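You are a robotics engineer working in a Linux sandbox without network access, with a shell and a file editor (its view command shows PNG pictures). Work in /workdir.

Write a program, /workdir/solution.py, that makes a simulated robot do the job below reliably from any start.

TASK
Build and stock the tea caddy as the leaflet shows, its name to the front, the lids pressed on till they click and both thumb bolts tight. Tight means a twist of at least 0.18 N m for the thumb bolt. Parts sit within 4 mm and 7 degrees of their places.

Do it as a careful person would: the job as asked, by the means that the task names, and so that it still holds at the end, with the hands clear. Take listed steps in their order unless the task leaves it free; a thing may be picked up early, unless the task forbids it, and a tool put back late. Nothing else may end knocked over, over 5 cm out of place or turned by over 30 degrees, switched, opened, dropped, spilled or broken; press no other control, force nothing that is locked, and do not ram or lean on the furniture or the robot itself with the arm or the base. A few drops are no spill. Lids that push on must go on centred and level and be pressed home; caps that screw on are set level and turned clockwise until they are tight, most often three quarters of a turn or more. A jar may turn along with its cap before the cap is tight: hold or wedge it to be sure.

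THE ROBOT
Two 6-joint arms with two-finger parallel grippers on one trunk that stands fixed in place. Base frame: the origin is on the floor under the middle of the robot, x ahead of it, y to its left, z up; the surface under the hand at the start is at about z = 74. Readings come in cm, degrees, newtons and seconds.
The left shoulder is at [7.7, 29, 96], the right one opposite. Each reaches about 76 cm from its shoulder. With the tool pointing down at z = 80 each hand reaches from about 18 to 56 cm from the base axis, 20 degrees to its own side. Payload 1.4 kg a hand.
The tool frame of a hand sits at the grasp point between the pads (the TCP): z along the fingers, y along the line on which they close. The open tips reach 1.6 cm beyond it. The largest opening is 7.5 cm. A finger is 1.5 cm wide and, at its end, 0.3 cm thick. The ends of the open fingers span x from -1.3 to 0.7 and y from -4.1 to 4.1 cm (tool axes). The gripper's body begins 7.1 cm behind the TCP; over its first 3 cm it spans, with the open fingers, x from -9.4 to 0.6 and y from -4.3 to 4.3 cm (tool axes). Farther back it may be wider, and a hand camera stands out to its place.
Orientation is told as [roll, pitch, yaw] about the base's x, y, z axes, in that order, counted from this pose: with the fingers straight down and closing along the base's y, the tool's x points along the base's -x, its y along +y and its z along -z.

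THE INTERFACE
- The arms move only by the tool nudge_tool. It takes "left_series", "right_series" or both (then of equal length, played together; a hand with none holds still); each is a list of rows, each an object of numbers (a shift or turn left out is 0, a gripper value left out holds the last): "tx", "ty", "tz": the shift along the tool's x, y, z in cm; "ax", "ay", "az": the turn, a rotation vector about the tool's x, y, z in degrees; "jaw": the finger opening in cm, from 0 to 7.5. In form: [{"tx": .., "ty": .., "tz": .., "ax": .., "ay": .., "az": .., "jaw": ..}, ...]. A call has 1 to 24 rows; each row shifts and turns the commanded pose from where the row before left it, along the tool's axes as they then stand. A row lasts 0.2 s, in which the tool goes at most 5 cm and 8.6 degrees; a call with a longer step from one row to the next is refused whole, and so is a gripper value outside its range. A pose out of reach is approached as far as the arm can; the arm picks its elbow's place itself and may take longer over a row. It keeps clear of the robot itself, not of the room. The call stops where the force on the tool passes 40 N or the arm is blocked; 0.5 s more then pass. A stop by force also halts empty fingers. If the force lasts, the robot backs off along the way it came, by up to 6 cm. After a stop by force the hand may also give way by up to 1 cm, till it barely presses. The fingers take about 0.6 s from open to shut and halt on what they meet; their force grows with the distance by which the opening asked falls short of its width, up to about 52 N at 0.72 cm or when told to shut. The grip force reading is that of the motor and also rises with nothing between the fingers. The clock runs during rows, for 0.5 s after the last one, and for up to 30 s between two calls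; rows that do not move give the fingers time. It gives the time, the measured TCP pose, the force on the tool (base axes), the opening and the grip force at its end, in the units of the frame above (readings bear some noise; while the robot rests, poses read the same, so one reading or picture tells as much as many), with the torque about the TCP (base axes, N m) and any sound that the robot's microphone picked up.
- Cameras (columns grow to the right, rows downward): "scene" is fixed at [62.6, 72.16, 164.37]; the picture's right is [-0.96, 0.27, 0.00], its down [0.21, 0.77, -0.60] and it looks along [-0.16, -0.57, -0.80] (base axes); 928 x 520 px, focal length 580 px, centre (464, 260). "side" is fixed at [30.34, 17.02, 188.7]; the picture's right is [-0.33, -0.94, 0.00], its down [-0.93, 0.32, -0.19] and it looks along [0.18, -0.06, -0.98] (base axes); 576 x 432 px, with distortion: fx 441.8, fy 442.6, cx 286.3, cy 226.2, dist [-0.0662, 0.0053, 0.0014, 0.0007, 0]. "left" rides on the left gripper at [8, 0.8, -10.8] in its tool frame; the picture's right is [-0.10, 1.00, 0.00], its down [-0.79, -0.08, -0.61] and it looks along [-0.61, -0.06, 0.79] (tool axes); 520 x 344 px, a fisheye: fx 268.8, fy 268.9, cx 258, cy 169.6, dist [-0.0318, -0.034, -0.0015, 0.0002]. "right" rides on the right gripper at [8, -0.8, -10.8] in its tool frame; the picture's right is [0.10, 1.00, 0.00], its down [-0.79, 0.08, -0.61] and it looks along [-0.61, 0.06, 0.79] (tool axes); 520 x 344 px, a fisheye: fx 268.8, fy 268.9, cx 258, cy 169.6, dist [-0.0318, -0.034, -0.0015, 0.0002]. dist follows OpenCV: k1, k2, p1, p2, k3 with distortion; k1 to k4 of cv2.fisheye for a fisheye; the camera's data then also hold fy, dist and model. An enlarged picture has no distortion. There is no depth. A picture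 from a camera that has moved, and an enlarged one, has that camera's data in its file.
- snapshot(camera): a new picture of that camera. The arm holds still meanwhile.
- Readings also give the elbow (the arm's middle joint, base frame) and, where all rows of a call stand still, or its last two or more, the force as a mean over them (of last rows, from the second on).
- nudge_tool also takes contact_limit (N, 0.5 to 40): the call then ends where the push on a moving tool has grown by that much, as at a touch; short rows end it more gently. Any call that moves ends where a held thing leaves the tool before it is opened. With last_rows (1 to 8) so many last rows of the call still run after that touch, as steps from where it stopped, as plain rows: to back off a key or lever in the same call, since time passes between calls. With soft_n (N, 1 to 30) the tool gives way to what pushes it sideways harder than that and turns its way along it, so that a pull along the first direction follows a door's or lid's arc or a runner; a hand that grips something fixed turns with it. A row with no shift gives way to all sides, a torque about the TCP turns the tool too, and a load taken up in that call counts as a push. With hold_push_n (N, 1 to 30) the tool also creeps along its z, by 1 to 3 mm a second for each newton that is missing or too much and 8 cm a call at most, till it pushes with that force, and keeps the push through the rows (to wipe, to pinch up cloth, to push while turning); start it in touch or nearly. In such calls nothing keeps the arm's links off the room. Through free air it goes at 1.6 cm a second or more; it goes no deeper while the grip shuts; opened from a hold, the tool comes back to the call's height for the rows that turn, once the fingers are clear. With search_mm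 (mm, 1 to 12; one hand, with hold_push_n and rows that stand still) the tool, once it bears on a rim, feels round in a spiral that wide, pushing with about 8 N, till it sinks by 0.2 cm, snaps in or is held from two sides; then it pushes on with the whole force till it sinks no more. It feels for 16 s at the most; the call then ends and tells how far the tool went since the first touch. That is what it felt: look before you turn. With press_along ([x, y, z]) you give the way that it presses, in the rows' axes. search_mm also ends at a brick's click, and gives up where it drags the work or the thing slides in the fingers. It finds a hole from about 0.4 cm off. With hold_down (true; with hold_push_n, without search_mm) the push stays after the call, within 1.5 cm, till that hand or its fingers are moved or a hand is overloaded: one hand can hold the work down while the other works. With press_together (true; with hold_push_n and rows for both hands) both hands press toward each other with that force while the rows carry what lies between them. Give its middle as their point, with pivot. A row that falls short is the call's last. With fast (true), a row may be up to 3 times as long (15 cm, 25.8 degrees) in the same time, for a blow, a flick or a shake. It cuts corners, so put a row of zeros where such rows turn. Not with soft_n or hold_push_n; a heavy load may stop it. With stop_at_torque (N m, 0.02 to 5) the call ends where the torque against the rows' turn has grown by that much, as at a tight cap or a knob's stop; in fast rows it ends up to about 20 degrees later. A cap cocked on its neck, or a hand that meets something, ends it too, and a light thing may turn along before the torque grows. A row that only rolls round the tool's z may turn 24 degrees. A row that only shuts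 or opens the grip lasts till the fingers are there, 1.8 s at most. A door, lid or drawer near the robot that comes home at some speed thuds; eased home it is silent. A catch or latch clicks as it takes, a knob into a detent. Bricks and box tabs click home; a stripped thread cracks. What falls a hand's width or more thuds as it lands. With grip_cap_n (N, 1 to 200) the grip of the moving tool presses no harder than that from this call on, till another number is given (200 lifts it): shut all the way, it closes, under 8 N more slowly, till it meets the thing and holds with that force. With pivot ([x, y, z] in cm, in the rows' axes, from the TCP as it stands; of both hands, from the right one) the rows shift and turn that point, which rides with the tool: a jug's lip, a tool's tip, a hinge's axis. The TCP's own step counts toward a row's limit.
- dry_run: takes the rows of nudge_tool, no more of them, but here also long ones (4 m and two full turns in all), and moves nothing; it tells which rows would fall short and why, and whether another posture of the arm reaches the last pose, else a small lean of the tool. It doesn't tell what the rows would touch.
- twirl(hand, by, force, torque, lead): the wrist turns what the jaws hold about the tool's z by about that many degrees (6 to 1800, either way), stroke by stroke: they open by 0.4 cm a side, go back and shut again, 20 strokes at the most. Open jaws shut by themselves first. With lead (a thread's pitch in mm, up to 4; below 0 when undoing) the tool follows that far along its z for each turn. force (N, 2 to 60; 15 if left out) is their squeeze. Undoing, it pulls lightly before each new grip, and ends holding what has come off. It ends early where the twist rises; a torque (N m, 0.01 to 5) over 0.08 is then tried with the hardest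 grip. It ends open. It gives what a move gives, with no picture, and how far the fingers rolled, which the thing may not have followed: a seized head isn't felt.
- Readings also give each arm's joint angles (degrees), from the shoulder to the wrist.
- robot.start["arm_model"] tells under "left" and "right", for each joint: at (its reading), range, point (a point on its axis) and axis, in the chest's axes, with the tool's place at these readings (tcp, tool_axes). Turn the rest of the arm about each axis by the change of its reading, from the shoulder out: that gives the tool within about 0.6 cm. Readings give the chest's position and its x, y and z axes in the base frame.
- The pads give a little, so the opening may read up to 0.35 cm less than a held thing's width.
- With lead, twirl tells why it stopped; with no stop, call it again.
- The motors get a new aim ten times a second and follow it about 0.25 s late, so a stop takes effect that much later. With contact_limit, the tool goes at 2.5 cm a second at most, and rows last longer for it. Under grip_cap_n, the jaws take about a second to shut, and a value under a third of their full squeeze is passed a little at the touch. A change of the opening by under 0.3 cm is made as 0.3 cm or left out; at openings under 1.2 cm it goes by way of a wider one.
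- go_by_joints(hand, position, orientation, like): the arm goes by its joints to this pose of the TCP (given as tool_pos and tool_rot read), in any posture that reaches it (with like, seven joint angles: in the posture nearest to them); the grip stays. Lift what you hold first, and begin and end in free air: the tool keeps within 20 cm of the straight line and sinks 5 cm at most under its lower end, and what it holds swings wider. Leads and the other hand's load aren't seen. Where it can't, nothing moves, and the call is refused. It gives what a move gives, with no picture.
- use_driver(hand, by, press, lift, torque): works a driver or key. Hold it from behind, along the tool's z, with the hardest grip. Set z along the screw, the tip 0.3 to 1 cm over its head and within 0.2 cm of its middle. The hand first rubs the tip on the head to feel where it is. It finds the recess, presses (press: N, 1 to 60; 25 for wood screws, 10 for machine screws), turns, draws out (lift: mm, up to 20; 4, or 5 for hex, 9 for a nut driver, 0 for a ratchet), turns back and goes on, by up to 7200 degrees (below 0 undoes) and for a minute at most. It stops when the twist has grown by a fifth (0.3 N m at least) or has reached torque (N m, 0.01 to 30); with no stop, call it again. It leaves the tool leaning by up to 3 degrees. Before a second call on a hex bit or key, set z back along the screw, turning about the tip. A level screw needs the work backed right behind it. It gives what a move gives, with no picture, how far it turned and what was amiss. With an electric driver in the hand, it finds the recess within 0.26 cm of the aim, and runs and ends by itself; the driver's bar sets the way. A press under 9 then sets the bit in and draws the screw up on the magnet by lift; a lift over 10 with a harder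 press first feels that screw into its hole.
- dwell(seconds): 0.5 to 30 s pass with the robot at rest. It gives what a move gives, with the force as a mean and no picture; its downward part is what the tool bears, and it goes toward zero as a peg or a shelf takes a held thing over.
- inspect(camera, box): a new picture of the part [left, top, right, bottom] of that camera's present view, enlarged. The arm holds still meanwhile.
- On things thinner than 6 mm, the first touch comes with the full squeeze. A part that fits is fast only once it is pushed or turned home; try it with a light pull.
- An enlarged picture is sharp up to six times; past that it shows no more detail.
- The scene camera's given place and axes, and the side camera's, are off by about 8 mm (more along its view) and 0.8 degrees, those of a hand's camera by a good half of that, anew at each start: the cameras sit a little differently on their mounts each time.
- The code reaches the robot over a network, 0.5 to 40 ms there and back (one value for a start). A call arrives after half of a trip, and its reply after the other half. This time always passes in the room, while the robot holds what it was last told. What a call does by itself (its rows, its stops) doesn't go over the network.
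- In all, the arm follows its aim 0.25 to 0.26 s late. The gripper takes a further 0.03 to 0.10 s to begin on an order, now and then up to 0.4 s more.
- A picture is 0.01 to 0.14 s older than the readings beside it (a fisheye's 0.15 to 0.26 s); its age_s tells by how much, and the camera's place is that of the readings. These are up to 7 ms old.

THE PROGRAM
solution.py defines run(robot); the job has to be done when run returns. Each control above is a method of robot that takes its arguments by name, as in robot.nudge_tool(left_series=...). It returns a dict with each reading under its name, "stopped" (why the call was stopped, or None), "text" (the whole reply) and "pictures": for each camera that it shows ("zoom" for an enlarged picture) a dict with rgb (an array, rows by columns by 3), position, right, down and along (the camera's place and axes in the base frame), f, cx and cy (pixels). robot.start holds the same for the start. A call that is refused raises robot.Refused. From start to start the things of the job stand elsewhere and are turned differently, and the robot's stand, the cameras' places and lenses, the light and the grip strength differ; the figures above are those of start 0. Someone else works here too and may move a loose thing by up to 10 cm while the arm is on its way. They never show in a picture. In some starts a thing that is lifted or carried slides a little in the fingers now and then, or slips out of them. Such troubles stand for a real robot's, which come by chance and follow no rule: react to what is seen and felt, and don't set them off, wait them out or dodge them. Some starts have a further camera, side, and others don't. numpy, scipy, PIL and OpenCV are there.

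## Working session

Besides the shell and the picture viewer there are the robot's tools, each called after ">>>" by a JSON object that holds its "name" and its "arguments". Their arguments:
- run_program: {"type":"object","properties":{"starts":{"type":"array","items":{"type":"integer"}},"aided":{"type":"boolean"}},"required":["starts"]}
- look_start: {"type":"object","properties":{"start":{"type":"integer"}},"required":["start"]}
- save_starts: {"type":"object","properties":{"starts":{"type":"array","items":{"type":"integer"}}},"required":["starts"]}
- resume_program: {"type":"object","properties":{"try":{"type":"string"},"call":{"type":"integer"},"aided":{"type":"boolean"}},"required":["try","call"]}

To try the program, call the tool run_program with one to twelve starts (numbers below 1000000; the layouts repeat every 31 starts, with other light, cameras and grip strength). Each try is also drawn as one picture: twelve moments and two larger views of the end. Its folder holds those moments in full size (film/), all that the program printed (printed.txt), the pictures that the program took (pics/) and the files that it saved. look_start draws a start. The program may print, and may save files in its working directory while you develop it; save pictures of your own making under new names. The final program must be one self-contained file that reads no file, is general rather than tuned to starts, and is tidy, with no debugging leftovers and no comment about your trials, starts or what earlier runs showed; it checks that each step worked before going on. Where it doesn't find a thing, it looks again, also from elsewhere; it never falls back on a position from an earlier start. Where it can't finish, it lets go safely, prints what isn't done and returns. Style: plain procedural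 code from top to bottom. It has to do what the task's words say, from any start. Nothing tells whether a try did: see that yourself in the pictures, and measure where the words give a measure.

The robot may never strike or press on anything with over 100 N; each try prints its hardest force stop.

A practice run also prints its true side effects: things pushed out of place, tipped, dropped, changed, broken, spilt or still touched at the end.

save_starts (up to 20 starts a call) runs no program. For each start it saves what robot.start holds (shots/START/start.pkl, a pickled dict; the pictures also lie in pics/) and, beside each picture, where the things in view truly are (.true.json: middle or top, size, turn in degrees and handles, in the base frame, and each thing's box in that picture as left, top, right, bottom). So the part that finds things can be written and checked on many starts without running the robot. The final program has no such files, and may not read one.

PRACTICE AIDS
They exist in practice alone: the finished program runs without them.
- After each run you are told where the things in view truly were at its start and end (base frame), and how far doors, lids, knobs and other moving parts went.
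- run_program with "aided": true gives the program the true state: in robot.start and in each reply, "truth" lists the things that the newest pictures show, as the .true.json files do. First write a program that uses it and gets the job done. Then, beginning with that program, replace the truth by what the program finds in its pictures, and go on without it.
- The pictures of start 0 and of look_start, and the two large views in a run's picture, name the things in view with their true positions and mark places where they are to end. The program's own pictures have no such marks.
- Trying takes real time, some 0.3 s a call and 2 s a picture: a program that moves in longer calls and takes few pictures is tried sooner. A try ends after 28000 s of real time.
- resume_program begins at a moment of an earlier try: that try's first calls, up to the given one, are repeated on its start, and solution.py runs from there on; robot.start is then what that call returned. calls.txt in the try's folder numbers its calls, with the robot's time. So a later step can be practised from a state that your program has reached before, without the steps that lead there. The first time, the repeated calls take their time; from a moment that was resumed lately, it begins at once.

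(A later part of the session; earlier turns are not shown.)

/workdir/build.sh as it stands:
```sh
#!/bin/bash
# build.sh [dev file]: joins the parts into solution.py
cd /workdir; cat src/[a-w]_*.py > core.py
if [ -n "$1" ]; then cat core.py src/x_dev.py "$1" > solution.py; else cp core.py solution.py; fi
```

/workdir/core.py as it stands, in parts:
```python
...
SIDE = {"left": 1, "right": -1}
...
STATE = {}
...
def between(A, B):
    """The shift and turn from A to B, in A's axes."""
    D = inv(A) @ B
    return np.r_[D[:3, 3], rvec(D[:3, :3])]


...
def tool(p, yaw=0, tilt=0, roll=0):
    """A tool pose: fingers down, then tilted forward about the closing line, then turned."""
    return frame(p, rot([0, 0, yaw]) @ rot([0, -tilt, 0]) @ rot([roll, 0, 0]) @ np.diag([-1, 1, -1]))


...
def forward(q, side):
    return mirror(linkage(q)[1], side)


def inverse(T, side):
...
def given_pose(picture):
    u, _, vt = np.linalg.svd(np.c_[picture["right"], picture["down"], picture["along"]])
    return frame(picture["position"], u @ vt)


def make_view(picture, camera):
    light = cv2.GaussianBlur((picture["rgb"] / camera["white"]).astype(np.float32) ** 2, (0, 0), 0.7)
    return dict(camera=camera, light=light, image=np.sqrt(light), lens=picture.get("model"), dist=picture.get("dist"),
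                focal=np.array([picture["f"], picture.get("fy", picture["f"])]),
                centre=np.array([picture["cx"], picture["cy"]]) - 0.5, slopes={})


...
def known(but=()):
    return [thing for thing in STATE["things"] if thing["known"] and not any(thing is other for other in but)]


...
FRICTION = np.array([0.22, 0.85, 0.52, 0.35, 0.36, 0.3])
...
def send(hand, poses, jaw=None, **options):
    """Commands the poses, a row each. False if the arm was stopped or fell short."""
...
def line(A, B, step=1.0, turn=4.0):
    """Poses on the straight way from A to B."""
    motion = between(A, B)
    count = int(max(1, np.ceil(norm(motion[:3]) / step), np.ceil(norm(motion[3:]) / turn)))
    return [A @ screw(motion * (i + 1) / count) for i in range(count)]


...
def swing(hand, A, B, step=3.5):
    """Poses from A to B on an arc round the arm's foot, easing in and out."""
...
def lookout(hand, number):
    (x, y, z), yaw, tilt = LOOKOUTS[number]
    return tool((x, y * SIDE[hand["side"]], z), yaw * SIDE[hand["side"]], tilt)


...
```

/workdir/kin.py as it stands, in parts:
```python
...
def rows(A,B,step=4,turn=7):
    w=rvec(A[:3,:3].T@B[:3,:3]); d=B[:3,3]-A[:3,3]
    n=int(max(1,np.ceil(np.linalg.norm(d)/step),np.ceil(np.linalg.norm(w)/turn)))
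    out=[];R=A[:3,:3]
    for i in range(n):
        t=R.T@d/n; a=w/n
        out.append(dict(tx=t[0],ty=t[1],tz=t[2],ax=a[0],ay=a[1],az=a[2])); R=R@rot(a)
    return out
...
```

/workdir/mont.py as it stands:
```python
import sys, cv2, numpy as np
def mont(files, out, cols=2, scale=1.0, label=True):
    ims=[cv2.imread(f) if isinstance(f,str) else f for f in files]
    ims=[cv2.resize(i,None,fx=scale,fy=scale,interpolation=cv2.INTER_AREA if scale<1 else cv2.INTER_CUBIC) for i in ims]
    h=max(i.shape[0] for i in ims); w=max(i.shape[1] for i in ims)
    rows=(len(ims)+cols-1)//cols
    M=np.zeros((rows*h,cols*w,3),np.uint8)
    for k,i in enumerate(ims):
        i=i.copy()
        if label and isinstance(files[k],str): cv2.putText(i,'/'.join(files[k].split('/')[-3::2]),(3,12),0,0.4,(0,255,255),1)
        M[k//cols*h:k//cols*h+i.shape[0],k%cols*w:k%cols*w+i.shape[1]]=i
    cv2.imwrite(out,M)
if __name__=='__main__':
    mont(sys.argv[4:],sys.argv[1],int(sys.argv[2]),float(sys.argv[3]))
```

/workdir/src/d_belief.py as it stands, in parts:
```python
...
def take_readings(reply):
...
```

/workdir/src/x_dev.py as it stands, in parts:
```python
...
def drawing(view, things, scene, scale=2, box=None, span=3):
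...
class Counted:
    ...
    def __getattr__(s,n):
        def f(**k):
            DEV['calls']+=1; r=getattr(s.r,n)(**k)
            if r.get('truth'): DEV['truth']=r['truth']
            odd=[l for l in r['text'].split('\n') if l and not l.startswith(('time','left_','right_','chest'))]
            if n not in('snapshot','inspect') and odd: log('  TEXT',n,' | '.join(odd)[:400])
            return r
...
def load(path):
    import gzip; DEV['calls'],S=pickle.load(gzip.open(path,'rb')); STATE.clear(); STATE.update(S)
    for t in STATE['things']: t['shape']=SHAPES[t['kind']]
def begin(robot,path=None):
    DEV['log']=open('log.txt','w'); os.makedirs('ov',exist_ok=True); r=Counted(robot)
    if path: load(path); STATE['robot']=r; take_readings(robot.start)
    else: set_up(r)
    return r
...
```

```bash
cd /workdir; sed -n 1,75p runs/011_start1/log.txt | cut -c1-200
```

```text
1/0   TEXT nudge_tool left joints allow a turn about the tool's z of: [90.0, -160.0]
1/4   drive l 15  True dq [-48.56 -16.47   3.2   -0.18  -6.08 -32.78] eq [-0.3  -0.52  0.11  0.14 -0.13 -0.36] e [-0.18 -0.03  0.12] F [1. 2. 1.] o 7.5
2/4   TEXT nudge_tool right joints allow a turn about the tool's z of: [160.0, -90.0]
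2/7   drive r 12  True dq [-22.21 -21.13   7.91  -0.85  -7.4   -6.43] eq [-0.09 -0.48  0.18  0.24  0.11 -0.27] e [-0.22  0.08  0.07] F [2. 0. 1.] o 7.5
6/7   find tray False  
7/7   TEXT nudge_tool left joints allow a turn about the tool's z of: [40.0, -210.0]
7/14   drive l 19  True dq [ 15.37   4.14   3.5   -2.67 -25.22 -47.83] eq [ 0.14  0.83 -0.26 -0.01  0.17  0.33] e [ 0.14  0.05 -0.21] F [-1.  1. -0.] o 7.5
8/14   TEXT nudge_tool right joints allow a turn about the tool's z of: [210.0, -40.0]
8/18   drive r 19  True dq [ 15.14   4.07   3.43  -2.83 -25.52 -47.92] eq [-0.06  1.07 -0.21 -0.41 -0.01 -0.04] e [ 0.31 -0.18 -0.3 ] F [-1.  1. -1.] o 7.5
12/18   register ['side'] True 0.56 of 142
12/18   find beaker False  
12/18   find lid False  
13/18   TEXT nudge_tool left joints allow a turn about the tool's z of: [130.0, -110.0]
13/38   drive l 15  True dq [ 50.95  20.52 -12.48  -3.44  33.11  81.89] eq [ 0.11 -0.13 -0.12  0.24  0.12  0.03] e [-0.07  0.    0.12] F [-1.  1. -1.] o 7.5
14/38   TEXT nudge_tool right joints allow a turn about the tool's z of: [110.0, -140.0]
14/42   drive r 16  True dq [ 52.03  19.32 -12.88  -4.64  34.65  86.41] eq [ 0.45 -0.42  0.31 -0.15  0.21  0.37] e [-0.16  0.16  0.07] F [-2. -0. -1.] o 7.5
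16/42   find lid False  
17/42   TEXT nudge_tool left joints allow a turn about the tool's z of: [130.0, -120.0]
17/47   drive l 15  True dq [-39.78  -1.66   6.8  -15.2    0.49  -4.36] eq [ 0.   -0.03 -0.09 -0.26  0.5  -0.03] e [0.14 0.2  0.07] F [ 1. -0.  1.] o 7.5
18/47   TEXT nudge_tool right joints allow a turn about the tool's z of: [110.0, -130.0]
18/51   drive r 15  True dq [-38.87  -2.43   8.06 -16.98   0.11  -3.45] eq [-0.22 -0.37 -0.25  0.2  -0.1  -0.37] e [ 0.02 -0.13  0.25] F [1. 0. 0.] o 7.5
20/51 MARK survey real 86
20/51 PLAN long divider 1.0309171443657856 left [-86.75  10.    -0.  ]
21/51   TEXT nudge_tool right joints allow a turn about the tool's z of: [200.0, -40.0]
21/57   drive r 20  True dq [-11.9  -19.76   6.84  19.2  -32.88 -79.31] eq [ 0.35  0.84  0.1  -0.37  0.15  0.63] e [ 0.17  0.04 -0.41] F [-2.  2. -0.] o 7.5
23/57   TEXT nudge_tool left joints allow a turn about the tool's z of: [50.0, -190.0]
24/63   TEXT nudge_tool left joints allow a turn about the tool's z of: [50.0, -190.0]
24/64   drive l 25  True dq [ 43.1    6.96  17.53 -14.38 -10.31 -63.25] eq [ 0.2   0.24  0.05 -0.22 -0.53  0.19] e [-0.03 -0.27 -0.18] F [1. 0. 1.] o 2.54
25/64 look#1 long rack le0.98/193 d [-0.04 -0.1   0.    0.    0.   -0.07] at [   3.67  -13.07    0.      0.      0.   -175.56] 
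26/64   TEXT nudge_tool left joints allow a turn about the tool's z of: [50.0, -190.0]
26/66   drive l 5  True dq [ -0.48   6.04   5.14 -11.42  -0.19  -0.12] eq [ 0.27 -0.28  0.03  0.17  0.16 -0.04] e [-0.05 -0.08  0.12] F [ 0. -1.  1.] o 2.54
27/66 look#2 long rack le0.92/232 d [0.09 0.02 0.   0.   0.   0.16] at [   3.59  -13.12    0.      0.      0.   -175.38] 
28/66   TEXT nudge_tool left joints allow a turn about the tool's z of: [50.0, -190.0]
28/68   drive l 1  True dq [-0.99  1.41 -0.38 -0.21 -0.73 -0.24] eq [-0.02  0.05  0.18 -0.04  0.03 -0.03] e [-0.1   0.09 -0.08] F [-2. -0. -0.] o 2.54
29/68   TEXT nudge_tool left joints allow a turn about the tool's z of: [50.0, -190.0]
29/69   drive l 4  True dq [ 0.07  3.65  1.19 -5.05 -0.02  0.06] eq [ 0.09 -0.3   0.4  -0.11  0.01  0.42] e [-0.18  0.05  0.03] F [-0. -1.  0.] o 2.54
30/69   TEXT nudge_tool left joints allow a turn about the tool's z of: [50.0, -190.0]
30/70   drive l 1  True dq [-0.05  0.3  -0.42  0.14 -0.   -0.45] eq [-0.18  0.31 -0.57  0.32  0.1  -0.28] e [0.24 0.02 0.02] F [-0.  0. -0.] o 2.54
31/70   TEXT nudge_tool left joints allow a turn about the tool's z of: [50.0, -190.0]
31/71   drive l 1  True dq [ 0.18 -0.31  0.57 -0.31 -0.09  0.27] eq [ 0.03 -0.63  0.11 -0.11 -0.21  0.03] e [ 0.12 -0.15  0.28] F [ 2. -0. -1.] o 2.54
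32/71   TEXT nudge_tool left joints allow a turn about the tool's z of: [50.0, -190.0]
32/72   drive l 1  True dq [-0.02  0.63 -0.11  0.12  0.21 -0.04] eq [ 0.06  0.27 -0.26  0.3   0.17 -0.26] e [ 0.    0.03 -0.06] F [-1.  1.  0.] o 2.54
33/72   TEXT nudge_tool left joints allow a turn about the tool's z of: [50.0, -190.0]
34/73   TEXT nudge_tool left joints allow a turn about the tool's z of: [50.0, -190.0]
34/74   drive l 3  True dq [-0.03 -3.39 -1.22  4.63 -0.   -0.03] eq [-0.2  -0.37  0.28 -0.37  0.02 -0.04] e [0.11 0.08 0.09] F [-1. -1. -1.] o 0.42
35/74 look#3 long divider le0.80/30 d [-0.04  0.02  0.01  0.08 -0.02 -0.04] at [   3.57  -13.15    2.49    1.29    0.4  -175.48] true [  3.73 -13.04   2.6 ] yaw 5 tilt 1
36/74   TEXT nudge_tool left joints allow a turn about the tool's z of: [40.0, -200.0]
36/79   drive l 15  True dq [-11.99  15.67 -35.64  21.59  -0.08 -16.77] eq [ 0.11  0.46 -0.17 -0.1   0.02  0.13] e [ 0.05 -0.03 -0.22] F [0. 1. 1.] o 0.42
37/79 look#4 long divider le0.76/30 d [ 0.02 -0.   -0.   -0.07 -0.22 -0.03] at [  0.02   0.1    5.9    0.39  -0.4  179.86] true [0.1 0.  6.1] yaw 0 tilt 0
38/79   TEXT nudge_tool left joints allow a turn about the tool's z of: [40.0, -200.0]
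38/80   drive l 2  True dq [-0.12  0.71  2.5  -3.7  -0.29  0.03] eq [ 0.07  0.23 -0.31  0.46 -0.1   0.03] e [-0.09 -0.06 -0.04] F [-0. -1.  1.] o 0.42
39/80   TEXT nudge_tool left joints allow a turn about the tool's z of: [40.0, -200.0]
39/81   drive l 1  True dq [-0.07 -0.19  0.25 -0.4   0.1  -0.08] eq [ 0.02 -0.18  0.16 -0.17  0.23  0.11] e [0.03 0.05 0.06] F [ 2. -2. -0.] o 0.42
40/81   TEXT nudge_tool left joints allow a turn about the tool's z of: [40.0, -200.0]
40/82   drive l 1  True dq [-0.02  0.18 -0.17  0.18 -0.23 -0.12] eq [ 0.07  0.   -0.06  0.22  0.04  0.11] e [-0.08 -0.02  0.02] F [-2.  2. -1.] o 0.42
41/82   TEXT nudge_tool left joints allow a turn about the tool's z of: [40.0, -200.0]
41/83   drive l 1  True dq [-0.07  0.    0.05 -0.22 -0.04 -0.12] eq [ 0.03 -0.05  0.2  -0.4   0.04  0.15] e [ 0.04 -0.03 -0.05] F [0. 1. 2.] o 0.42
43/83   register ['scene'] False 0.15 of 460
43/83 look#5 long divider le0.75/30 d [ 0.   -0.   -0.01 -0.03 -0.09 -0.05] at [   0.      0.09    4.36   -0.22   -0.12 -180.  ] true [0.1 0.  4.5] yaw 0 tilt 1
44/83   TEXT nudge_tool left joints allow a turn about the tool's z of: [40.0, -200.0]
44/85   drive l 1  True dq [-0.06 -0.04 -0.04  0.28 -0.18 -0.05] eq [ 0.03 -0.26 -0.34  0.37 -0.02  0.04] e [ 0.11 -0.07  0.32] F [ 1. -1. -0.] o 0.42
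45/85   TEXT nudge_tool left joints allow a turn about the tool's z of: [40.0, -200.0]
45/86   drive l 1  True dq [-0.04  0.27  0.33 -0.36  0.02 -0.05] eq [-0.03 -0.04 -0.02  0.03 -0.07 -0.05] e [ 0.01 -0.    0.04] F [0. 0. 1.] o 0.42
47/86   register ['scene'] False 0.15 of 464
47/86 look#6 long divider le0.77/30 d [ 0.03  0.   -0.01 -0.01 -0.33 -0.04] at [ -0.03   0.02   4.41  -0.07  -0.26 179.96] true [ 0.1 -0.1  4.6] yaw 0 tilt 1
48/86   TEXT nudge_tool left joints allow a turn about the tool's z of: [40.0, -200.0]
48/88   drive l 4 T True dq [-0.06  1.3   1.03 -2.33 -0.27 -0.01] eq [-0.12 -0.06  0.8  -0.98 -0.08 -0.24] e [-0.04  0.08 -0.27] F [ 0. -0. -0.] o 0.42
49/88   TEXT nudge_tool left joints allow a turn about the tool's z of: [40.0, -200.0]
49/90   drive l 5 T True dq [ 0.14  2.64  0.54 -2.93  0.09  0.21] eq [ 0.2  -0.55  0.66 -0.45  0.55  0.04] e [-0.06  0.03  0.15] F [-1.  0.  3.] o 0.42
50/90   TEXT nudge_tool left joints allow a turn about the tool's z of: [40.0, -200.0]
51/91   TEXT nudge_tool left joints allow a turn about the tool's z of: [40.0, -200.0]
51/93   drive l 4  True dq [-0.03 -4.   -2.45  6.48 -0.   -0.03] eq [-0.1  -0.28  1.05 -0.89 -0.08 -0.09] e [-0.18  0.1  -0.22] F [-0.  1. -1.] o 1.62
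52/93 look#7 long divider le0.96/85 d [ 0.01  0.01 -0.13 -0.02  0.25 -0.08] at [ -0.01  -0.01   1.07  -0.02   0.25 179.92] true [0.  0.  1.2] yaw 0 tilt 0
52/93 MARK 0 real 157
52/93 PLAN short divider 1.1400277905644294 left [ 0.19 15.    0.  ]
```

```bash
cd /workdir; grep -v drive runs/011_start4/log.txt | sed -n '/MARK survey/,$p' | cut -c1-190 | tail -42; echo; grep -v drive runs/011_start5/log.txt | sed -n '/MARK 3/,$p' | cut -c1-170 | tail -22
```

```text
156/205   TEXT nudge_tool right joints allow a turn about the tool's z of: [70.0, -170.0]
157/206   TEXT nudge_tool right joints allow a turn about the tool's z of: [70.0, -170.0]
158/207   TEXT nudge_tool right joints allow a turn about the tool's z of: [70.0, -170.0]
160/208   register ['left'] False 0.48 of 433
160/208 look#30 short divider ri0.94/12 d [-0.02 -0.    0.01 -0.04  0.12  0.01] at [  5.94  -0.23   4.25   0.18  -0.16 -90.02] true [ 5.9 -0.1  4.3] yaw 0 tilt 0
161/208   TEXT nudge_tool right joints allow a turn about the tool's z of: [70.0, -170.0]
162/210   TEXT nudge_tool right joints allow a turn about the tool's z of: [70.0, -170.0]
163/211   TEXT nudge_tool right joints allow a turn about the tool's z of: [70.0, -170.0]
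164/212   TEXT nudge_tool right joints allow a turn about the tool's z of: [70.0, -170.0]
166/213   register ['left'] False 0.46 of 431
166/213 look#31 short divider ri0.84/12 d [-0.02 -0.    0.   -0.05  0.1   0.03] at [  5.71  -0.01   4.34  -0.03   0.2  -89.8 ] true [5.8 0.1 4.4] yaw 0 tilt 0
167/213   TEXT nudge_tool right joints allow a turn about the tool's z of: [70.0, -170.0]
168/214   TEXT nudge_tool right joints allow a turn about the tool's z of: [70.0, -170.0]
169/215   TEXT nudge_tool right joints allow a turn about the tool's z of: [70.0, -170.0]
170/216   TEXT nudge_tool right joints allow a turn about the tool's z of: [70.0, -170.0]
172/217   register ['left'] False 0.43 of 432
172/217 look#32 short divider ri0.85/13 d [-0.02 -0.    0.   -0.04  0.11  0.03] at [  5.7   -0.03   4.42  -0.1    0.32 -89.89] true [5.7 0.1 4.5] yaw 0 tilt 0
173/217   TEXT nudge_tool right joints allow a turn about the tool's z of: [70.0, -170.0]
174/220   TEXT nudge_tool right joints allow a turn about the tool's z of: [70.0, -170.0]
175/222   TEXT nudge_tool right joints allow a turn about the tool's z of: [70.0, -170.0]
176/222   TEXT nudge_tool right joints allow a turn about the tool's z of: [70.0, -170.0]
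177/224 look#33 short divider ri1.00/60 d [ 0.01 -0.02 -0.06 -0.73 -0.05 -0.02] at [  5.78  -0.01   1.14  -0.73  -0.05 -90.02] true [5.8 0.1 1.2] yaw 0 tilt 0
177/224 MARK 3 real 422
177/224 PLAN sugar 0.9186650907691407 left [-93.01  15.    -0.  ]
178/224   TEXT nudge_tool right joints allow a turn about the tool's z of: [200.0, -40.0]
179/231   TEXT nudge_tool right joints allow a turn about the tool's z of: [210.0, -30.0]
180/233   find lid False [34.74 42.37] 
181/233   TEXT nudge_tool left joints allow a turn about the tool's z of: [70.0, -160.0]
182/238   TEXT nudge_tool left joints allow a turn about the tool's z of: [70.0, -160.0]
183/240 look#34 sugar le0.92/38 d [ 0.03  0.03  0.    0.    0.   -0.1 ] at [26.49 -5.12  0.    0.    0.   86.94] 
184/240   TEXT nudge_tool left joints allow a turn about the tool's z of: [70.0, -160.0]
185/242 look#35 sugar le0.55/46 d [-0.03  0.01  0.    0.    0.   -1.78] at [26.48 -5.16  0.    0.    0.   85.15] 
186/242   TEXT nudge_tool left joints allow a turn about the tool's z of: [70.0, -170.0]
187/243   TEXT nudge_tool left joints allow a turn about the tool's z of: [70.0, -170.0]
188/244   TEXT nudge_tool left joints allow a turn about the tool's z of: [70.0, -170.0]
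189/246   TEXT nudge_tool left joints allow a turn about the tool's z of: [70.0, -170.0]
190/246   TEXT nudge_tool left joints allow a turn about the tool's z of: [70.0, -170.0]
191/247   TEXT nudge_tool left joints allow a turn about the tool's z of: [70.0, -170.0]
192/249   TEXT nudge_tool left joints allow a turn about the tool's z of: [70.0, -170.0]
193/250 look#36 sugar le0.34/45 d [ 0.07 -0.06  0.   -0.5   0.05  0.04] at [26.44 -5.05  1.16 -0.4   0.05 85.08] true [26.4 -5.   1.3] yaw 177 tilt 0
193/250 PLAN sugar 0.9510630741052138 left [-94.94  15.4   -0.06]
194/250   TEXT nudge_tool left joints allow a turn about the tool's z of: [70.0, -170.0]

272/300 PLAN sugar 1.4444462369111783 right [-35.61  25.    -0.  ]
273/300   TEXT nudge_tool right joints allow a turn about the tool's z of: [100.0, -140.0]
274/306 look#50 sugar ri0.88/38 d [-0.03 -0.03  0.    0.    0.   -0.25] at [ 46.11  -1.16  -0.     0.    -0.   149.21] 
275/306   TEXT nudge_tool right joints allow a turn about the tool's z of: [100.0, -140.0]
276/309 look#51 sugar ri0.46/43 d [-0.02  0.03  0.    0.    0.   -0.35] at [ 46.11  -1.2   -0.     0.    -0.   148.85] 
276/309   find sugar False [ 38.15 -42.68] 
277/309   TEXT nudge_tool left joints allow a turn about the tool's z of: [100.0, -150.0]
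278/314   TEXT nudge_tool right joints allow a turn about the tool's z of: [150.0, -100.0]
282/318   find long rack True [28.42  5.53] [28.51  5.78]
282/318   find camomile True [60.11 29.68] [60.   29.62]
282/318   find sugar True [ 38.15 -42.7 ] [ 38.12 -42.68]
282/318 PLAN sugar 1.4108843369809785 right [-34.77  25.     0.  ]
283/318   TEXT nudge_tool left joints allow a turn about the tool's z of: [40.0, -210.0]
285/326   TEXT nudge_tool right joints allow a turn about the tool's z of: [100.0, -140.0]
286/330 look#52 sugar ri0.88/39 d [ 0.   -0.04  0.    0.    0.   -0.67] at [ 46.1   -1.14  -0.     0.    -0.   149.63] 
287/330   TEXT nudge_tool right joints allow a turn about the tool's z of: [100.0, -140.0]
288/332 look#53 sugar ri0.45/43 d [-0.02  0.04  0.    0.    0.   -0.77] at [ 46.1   -1.19  -0.     0.    -0.   148.86] 
288/332   find sugar False [ 38.16 -42.7 ] 
289/332   TEXT nudge_tool left joints allow a turn about the tool's z of: [100.0, -150.0]
290/337   TEXT nudge_tool right joints allow a turn about the tool's z of: [160.0, -100.0]
294/342   find camomile True [59.99 29.58] [59.99 29.6 ]
294/342   find sugar True [ 38.16 -42.71] [ 38.12 -42.69]
```

```bash
cd /workdir; sed -i 's/if l and not l.startswith((/if l and "joints allow" not in l and not l.startswith((/' src/x_dev.py; ls runs/011_start4/pics | head -60 | tr '\n' ' '; f=$(ls runs/011_start4/pics/*zoom*.json | head -1); cat $f | tr -d ' \n'; echo; z=$(ls runs/011_start4/pics/*zoom*.png | tail -1); z1=$(ls runs/011_start1/pics/*zoom*.png | head -1); python3 mont.py tmp/a.png 2 0.6 runs/011_start4/ov/032_0.jpg runs/011_start4/ov/036_0.jpg runs/011_start5/ov/051_0.jpg runs/011_start4/ov/025_0.jpg $z $z1
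```

```text
000_left.json 000_left.png 000_right.json 000_right.png 000_scene.json 000_scene.png 000_side.json 000_side.png 004_left.json 004_left.png 005_right.json 005_right.png 006_scene.json 006_scene.png 007_side.json 007_side.png 011_left.json 011_left.png 012_right.json 012_right.png 013_scene.json 013_scene.png 014_side.json 014_side.png 018_left.json 018_left.png 019_right.json 019_right.png 022_right.json 022_right.png 025_left.json 025_left.png 027_left.json 027_left.png 037_left.json 037_left.png 039_left.json 039_left.png 045_left.json 045_left.png 046_zoom.json 046_zoom.png 052_left.json 052_left.png 053_zoom.json 053_zoom.png 059_left.json 059_left.png 060_zoom.json 060_zoom.png 061_zoom.json 061_zoom.png 067_left.json 067_left.png 068_zoom.json 068_zoom.png 069_zoom.json 069_zoom.png 075_left.json 075_left.png {"position":[23.81,-47.13,106.9],"right":[-0.8401,0.5226,-0.1456],"down":[0.0518,0.3445,0.9374],"along":[0.54,0.7799,-0.3165],"f":1531.5,"cx":-195.0,"cy":415.2,"age_s":0.198}
```

View /workdir/tmp/a.png

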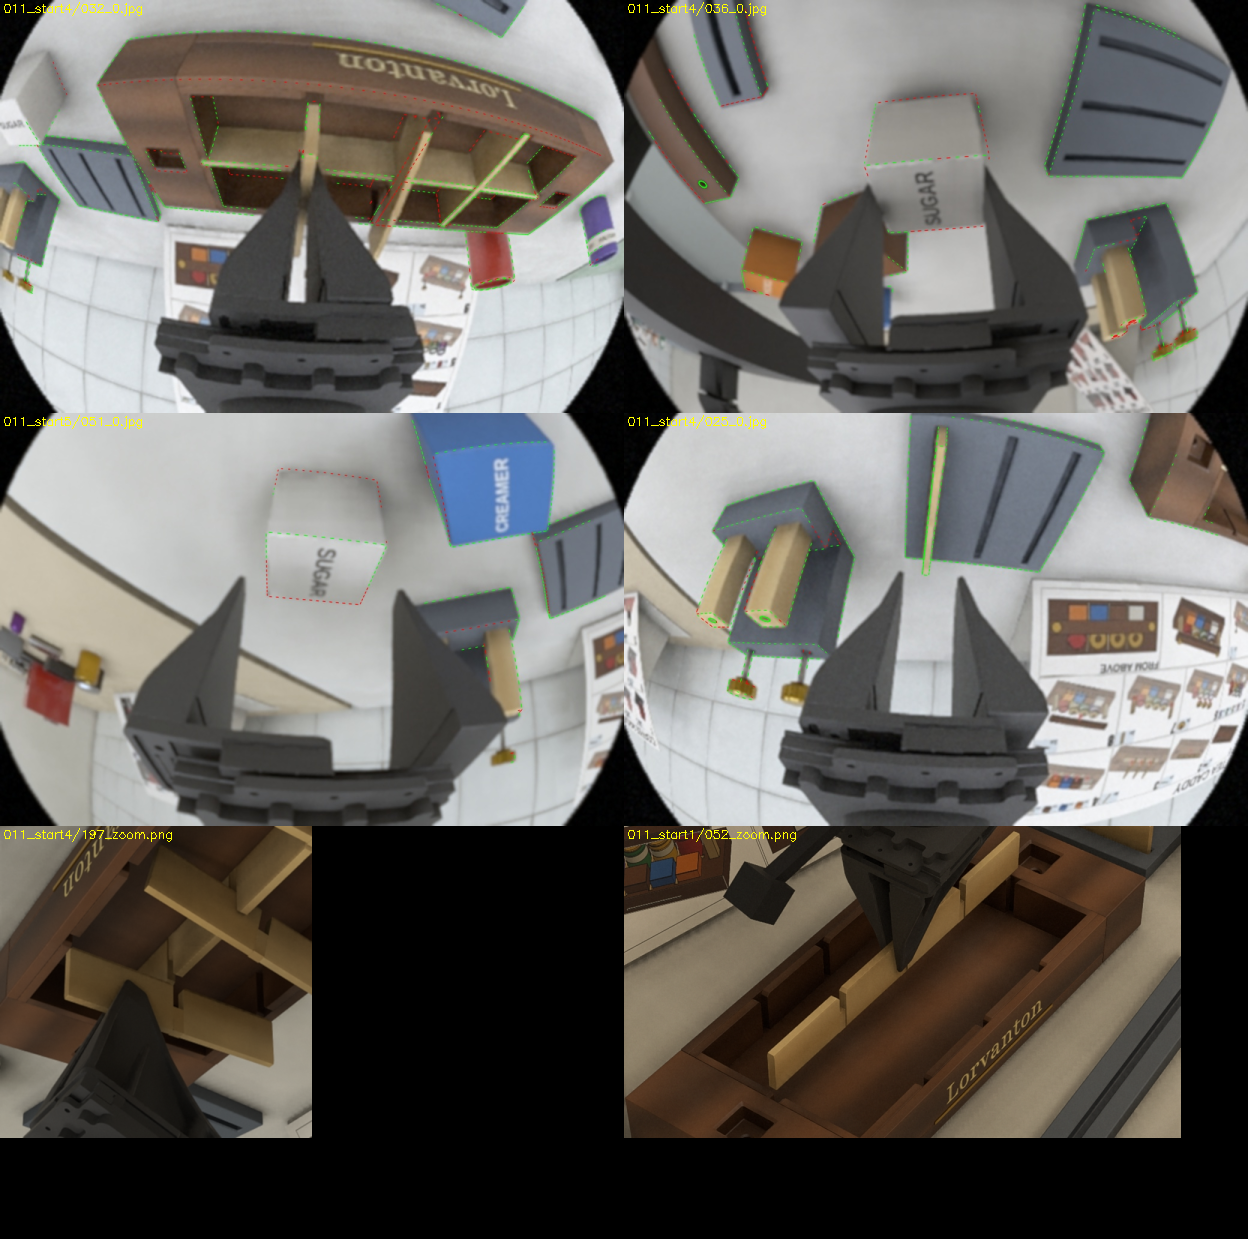

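```bash
cd /workdir; grep -v "joints allow" runs/011_start4/log.txt | sed -n '/MARK 1/,/MARK 2/p' | cut -c1-190 | tail -12; grep -h "register" runs/011_start*/log.txt | awk '{print $3,$4,$5}' | sort | uniq -c | sort -k2 | awk '{printf "%s %s %s x%s; ",$2,$3,$4,$1}'; echo; grep register runs/011_start1/log.txt | head -5
cat > t20.py <<'E'
import sys,json,glob,gzip
exec(open('core.py').read()+open('src/x_dev.py').read())
from mont import mont
def pic(f):
    p=json.load(open(f.replace('.png','.json'))); p['rgb']=cv2.imread(f)[...,::-1]; return p
load('runs/011_start1/state_survey.pkl'); STATE['reply']['time']=0
cam=STATE['cameras']['scene']; ims=[]
for f in sorted(glob.glob('runs/011_start1/pics/*_scene.png'))[-1:]+['runs/011_start1/pics/052_zoom.png']:
    v=make_view(pic(f),cam); ims.append(drawing(v,known(),known(),1)); print({k:x for k,x in pic(f).items() if k!='rgb'},cam['white'],between(given_pose(pic(f)),cam['T']))
mont(ims,'tmp/a.png',2,.7)
E
python3 t20.py
```

```text
121/162   drive l 18  True dq [-20.66 -49.98  79.3  -30.91  -5.26  -9.88] eq [ 0.15 -0.38  0.13  0.02  0.22  0.11] e [0.12 0.14 0.23] F [ 1. -1.  1.] o 0.41
122/162 look#22 short divider le0.79/10 d [-0.03  0.01  0.04  0.08 -0.2  -0.04] at [ -0.08  -0.02   6.38  -0.05   0.36 -89.93] true [-0.2  0.2  6.4] yaw 1 tilt 0
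123/164   drive l 2  True dq [-0.03  3.39  0.98 -4.13 -0.22  0.02] eq [-0.05  0.28 -0.28  0.43 -0.01 -0.02] e [-0.01  0.06 -0.09] F [-0.  0.  1.] o 0.41
124/165   drive l 1  True dq [ 0.1  -0.29  0.36 -0.51  0.07  0.03] eq [ 0.11 -0.13 -0.19  0.02 -0.   -0.01] e [ 0.13 -0.13  0.17] F [ 2. -1. -2.] o 0.41
125/166   drive l 1  True dq [-0.11  0.13  0.2  -0.03  0.01  0.01] eq [-0.11  0.08  0.19 -0.23  0.02 -0.03] e [-0.03  0.1  -0.1 ] F [-0. -1.  1.] o 0.41
126/167   drive l 1  True dq [ 0.11 -0.08 -0.18  0.22 -0.01  0.04] eq [ 0.12 -0.49  0.16  0.04 -0.    0.01] e [-0.02 -0.08  0.23] F [ 1. -0. -2.] o 0.41
129/167 look#23 short divider le0.21/4 sc0.09/81 ri0.51/18 d [-0.02  0.03 -0.23 -0.06 -3.08 -0.25] at [ -0.02   0.04   4.35  -0.04  -2.82 -90.15] true [-0.1  0.3  4.6] yaw 1 tilt 0
130/170   drive l 4 T True dq [ 0.73  1.54  4.03 -8.2   1.41  0.12] eq [-0.25 -0.06 -0.28 -0.1  -0.25  0.11] e [ 0.3  -0.04  0.22] F [-0. -0.  2.] o 0.41
131/172   drive l 5 T True dq [ 0.27  4.74  1.31 -5.71  0.35 -0.09] eq [-0.08 -1.41  0.11 -1.84  0.99 -0.33] e [ 1.11 -0.1   1.26] F [-5.  1.  7.] o 0.41
133/174   drive l 4  True dq [ 0.02 -7.32 -1.66  9.16  0.01  0.02] eq [-0.04 -0.35  0.12  0.13 -0.43 -0.09] e [-0.05 -0.08  0.14] F [ 0.  1. -2.] o 1.6
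134/174 look#24 short divider le0.42/25 d [ 0.    0.2   0.04 -0.32 -0.05  0.64] at [  0.2   -0.     1.24  -0.32  -0.04 -89.36] true [0.  1.4 2.9] yaw 1 tilt 13
134/174 MARK 2 real 325
['left'] False 0.43 x1; ['left'] False 0.44 x1; ['left'] False 0.46 x1; ['left'] False 0.48 x1; ['left'] True 0.62 x1; ['scene'] False 0.03 x1; ['scene'] False 0.04 x3; ['scene'] False 0.05 x3; ['scene'] False 0.06 x1; ['scene'] False 0.15 x4; ['scene'] False 0.20 x3; ['scene'] False 0.21 x3; ['scene'] False 0.22 x1; ['scene'] False 0.23 x2; ['scene'] False 0.24 x2; ['scene'] False 0.25 x3; ['scene'] False 0.27 x1; ['scene'] False 0.29 x1; ['scene'] False 0.31 x2; ['scene'] False 0.33 x4; ['scene'] False 0.34 x5; ['scene'] False 0.45 x1; ['scene'] True 0.52 x1; ['scene'] True 0.53 x1; ['scene'] True 0.54 x2; ['scene'] True 0.55 x1; ['scene'] True 0.56 x1; ['scene'] True 0.57 x1; ['scene'] True 0.58 x3; ['scene'] True 0.59 x3; ['scene'] True 0.60 x8; ['side'] False 0.44 x1; ['side'] True 0.56 x1; ['side'] True 0.58 x1; 
12/18   register ['side'] True 0.56 of 142
43/83   register ['scene'] False 0.15 of 460
47/86   register ['scene'] False 0.15 of 464
69/118   register ['scene'] False 0.06 of 313
75/122   register ['scene'] False 0.05 of 326
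{'position': [-0.41, 85.68, 150.36], 'right': [-0.8128, -0.5825, 0.0], 'down': [-0.418, 0.5832, -0.6966], 'along': [0.4057, -0.5662, -0.7175], 'f': 594.7, 'cx': 464.0, 'cy': 260.0, 'age_s': 0.085} [159. 147. 123.] [ 0.27 -1.04 -1.27  0.67  0.14  0.61]
{'position': [-0.41, 85.68, 150.36], 'right': [-0.8128, -0.5825, 0.0], 'down': [-0.418, 0.5832, -0.6966], 'along': [0.4057, -0.5662, -0.7175], 'f': 3123.9, 'cx': 490.3, 'cy': 425.5, 'age_s': 0.079} [159. 147. 123.] [ 0.27 -1.04 -1.27  0.67  0.14  0.61]
```

View /workdir/tmp/a.png

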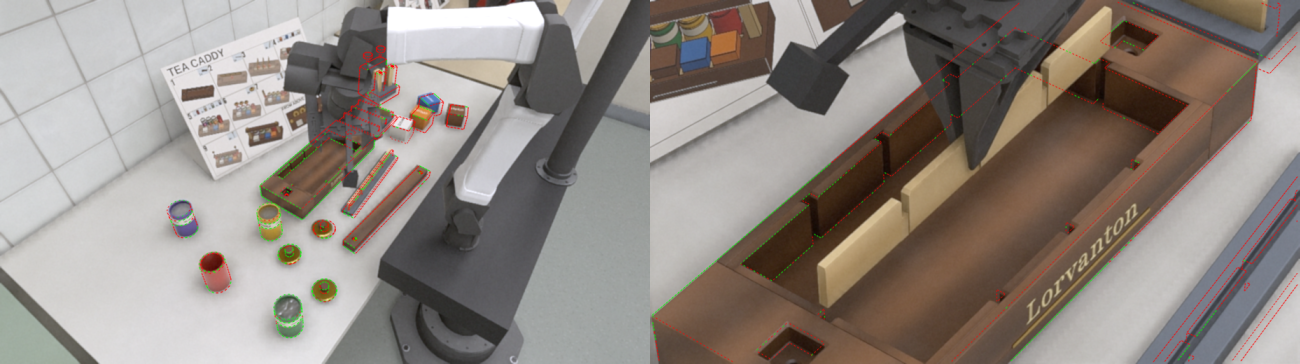

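```bash
cd /workdir; cat > e3.py <<'E'
def run(robot):
    begin(robot); rng=np.random.default_rng(1); D=[]
    for side,h in STATE['hands'].items():
        for p,yaw,tilt in (((40,28,97),-20,15),((56,20,94),-10,35)):
            T=tool(np.array(p)*[1,SIDE[side],1],yaw*SIDE[side],tilt); send(h,swing(h,h['aim'],T)); c0=inverse(T,side); c=c0.copy()
            for k in range(36):
                n=(1,3,7)[k%3]; q0=h['on']['q'].copy()
                new=c0+rng.choice([-1,1],6)*(FRICTION+rng.uniform(0,.5,6))
                send(h,[forward(c+(new-c)*(i+1)/n,side) for i in range(n)]); q1=h['on']['q'].copy()
                if k%6==0: take_readings(STATE['robot'].dwell(seconds=.7))
                D.append((side,p[0],n,c,new,q0,q1,h['on']['q'].copy(),np.array(STATE['reply'][side+'_joint angles']))); c=new
        send(h,swing(h,h['aim'],lookout(h,0)))
    pickle.dump(D,open('D.pkl','wb'))
E
./build.sh e3.py
```

```text
(no output)
```

>>> {"name": "run_program", "arguments": {"starts": [1,5]}}

```text
start 1: the program ran to its end; ended at 230 s after 174 calls; force stops 0; side effects: none; picture: runs/012_start1/film.png
truly, at the start (base frame, cm): tea caddy middle [46.4, 20.3, 76.0], turned -91.0 degrees; long divider middle [33.3, 16.8, 75.8], turned -86.0 degrees; short divider middle [48.4, -1.8, 75.8], turned -89.0 degrees; short divider middle [48.4, -6.0, 75.8], turned -89.0 degrees; short divider middle [48.4, -10.2, 75.8], turned -89.0 degrees; sugar carton middle [36.5, -5.5, 76.3], turned -83.0 degrees; coffee carton middle [26.0, -20.6, 76.3], turned 20.0 degrees; creamer carton middle [35.2, -21.2, 76.3], turned -30.0 degrees; cocoa carton middle [34.1, -13.3, 76.3], turned 1.0 degrees; black tea tin middle [60.5, 54.4, 77.7], turned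 46.0 degrees; green tea tin middle [26.0, 59.2, 77.7], turned 39.0 degrees; camomile tin middle [43.8, 43.9, 77.7], turned -174.0 degrees; spoon beaker middle [44.3, 60.3, 77.7], turned 91.0 degrees; handle post middle [51.7, -17.6, 79.2], turned -101.0 degrees; handle post middle [50.6, -23.1, 79.2], turned -101.0 degrees; handle bar middle [25.3, 21.5, 75.0], turned -95.0 degrees
truly, at the end (base frame, cm): tea caddy middle [46.4, 20.3, 76.0], turned -91.0 degrees; long divider middle [33.3, 16.8, 75.8], turned -86.0 degrees; short divider middle [48.4, -1.8, 75.8], turned -89.0 degrees; short divider middle [48.4, -6.0, 75.8], turned -89.0 degrees; short divider middle [48.4, -10.2, 75.8], turned -89.0 degrees; sugar carton middle [36.5, -5.5, 76.3], turned -83.0 degrees; coffee carton middle [26.0, -20.6, 76.3], turned 20.0 degrees; creamer carton middle [35.2, -21.2, 76.3], turned -30.0 degrees; cocoa carton middle [34.1, -13.3, 76.3], turned 1.0 degrees; black tea tin middle [60.5, 54.4, 77.7], turned 46.0 degrees; green tea tin middle [26.0, 59.2, 77.7], turned 39.0 degrees; camomile tin middle [43.8, 43.9, 77.7], turned -174.0 degrees; spoon beaker middle [44.3, 60.3, 77.7], turned 91.0 degrees; handle post middle [51.7, -17.6, 79.2], turned -101.0 degrees; handle post middle [50.6, -23.1, 79.2], turned -101.0 degrees; handle bar middle [25.3, 21.5, 75.0], turned -95.0 degrees

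start 5: the program ran to its end; ended at 233 s after 174 calls; force stops 0; side effects: none; picture: runs/012_start5/film.png
truly, at the start (base frame, cm): tea caddy middle [44.1, 2.8, 76.0], turned -95.0 degrees; long divider middle [29.3, 5.4, 75.8], turned -86.0 degrees; short divider middle [50.1, -18.8, 75.8], turned -78.0 degrees; short divider middle [50.9, -22.9, 75.8], turned -78.0 degrees; short divider middle [51.8, -27.0, 75.8], turned -78.0 degrees; sugar carton middle [38.7, -42.8, 76.3], turned -36.0 degrees; coffee carton middle [25.0, -36.0, 76.3], turned -139.0 degrees; creamer carton middle [37.1, -33.9, 76.3], turned 174.0 degrees; cocoa carton middle [24.4, -22.2, 76.3], turned -154.0 degrees; black tea tin middle [43.0, 24.7, 77.7], turned -18.0 degrees; green tea tin middle [41.2, 36.0, 77.7], turned 72.0 degrees; camomile tin middle [60.7, 29.0, 77.7], turned 53.0 degrees; spoon beaker middle [48.9, 44.4, 77.7], turned 177.0 degrees; handle post middle [54.7, -34.4, 79.2], turned -96.0 degrees; handle post middle [54.2, -40.0, 79.2], turned -96.0 degrees; handle bar middle [22.7, 3.7, 75.0], turned -89.0 degrees
truly, at the end (base frame, cm): tea caddy middle [44.1, 2.8, 76.0], turned -95.0 degrees; long divider middle [29.3, 5.4, 75.8], turned -86.0 degrees; short divider middle [50.1, -18.8, 75.8], turned -78.0 degrees; short divider middle [50.9, -22.9, 75.8], turned -78.0 degrees; short divider middle [51.8, -27.0, 75.8], turned -78.0 degrees; sugar carton middle [38.7, -42.8, 76.3], turned -36.0 degrees; coffee carton middle [25.0, -36.0, 76.3], turned -139.0 degrees; creamer carton middle [37.1, -33.9, 76.3], turned 174.0 degrees; cocoa carton middle [24.4, -22.2, 76.3], turned -154.0 degrees; black tea tin middle [43.0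, 24.7, 77.7], turned -18.0 degrees; green tea tin middle [41.2, 36.0, 77.7], turned 72.0 degrees; camomile tin middle [60.7, 29.0, 77.7], turned 53.0 degrees; spoon beaker middle [48.9, 44.4, 77.7], turned 177.0 degrees; handle post middle [54.7, -34.4, 79.2], turned -96.0 degrees; handle post middle [54.2, -40.0, 79.2], turned -96.0 degrees; handle bar middle [22.7, 3.7, 75.0], turned -89.0 degrees
```

```bash
cd /workdir; cat > t21.py <<'E'
import pickle,numpy as np,cv2
np.set_printoptions(precision=2,suppress=True,linewidth=190)
W=200; rows=[]
for s in (1,5):
  D=pickle.load(open(f'runs/012_start{s}/D.pkl','rb'))
  print('creep',np.abs([d[7]-d[6] for d in D]).max(0))
  for side,p in (('left',40),('left',56),('right',56)):
    G=[d for d in D if d[0]==side and d[1]==p][1:]; r=[]
    for j in range(6):
        im=np.full((W*3//4,W,3),255,np.uint8); cv2.line(im,(W//2,0),(W//2,W),(200,)*3); cv2.line(im,(0,W*3//8),(W,W*3//8),(200,)*3)
        mid=np.mean([d[4][j]-d[6][j] for d in G])
        for d in G:
            x=d[4][j]-d[5][j]-mid; y=d[4][j]-d[6][j]-mid   # lead before moving, lead after
            cv2.circle(im,(int(W/2+x*45),int(W*3/8-y*70)),2,{1:(0,0,255),3:(0,160,0),7:(255,0,0)}[d[2]],-1)
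        cv2.putText(im,'%d%s%d j%d mid%.2f'%(s,side[0],p,j,mid),(2,12),0,.4,(0,0,0)); cv2.rectangle(im,(0,0),(W-1,W*3//4-1),(0,0,0)); r.append(im)
    rows.append(np.hstack(r))
cv2.imwrite('tmp/a.png',np.vstack(rows))
E
python3 t21.py
```

```text
creep [0.19 0.23 0.31 0.39 0.11 0.09]
creep [0.23 0.24 0.37 0.1  0.18 0.11]
```

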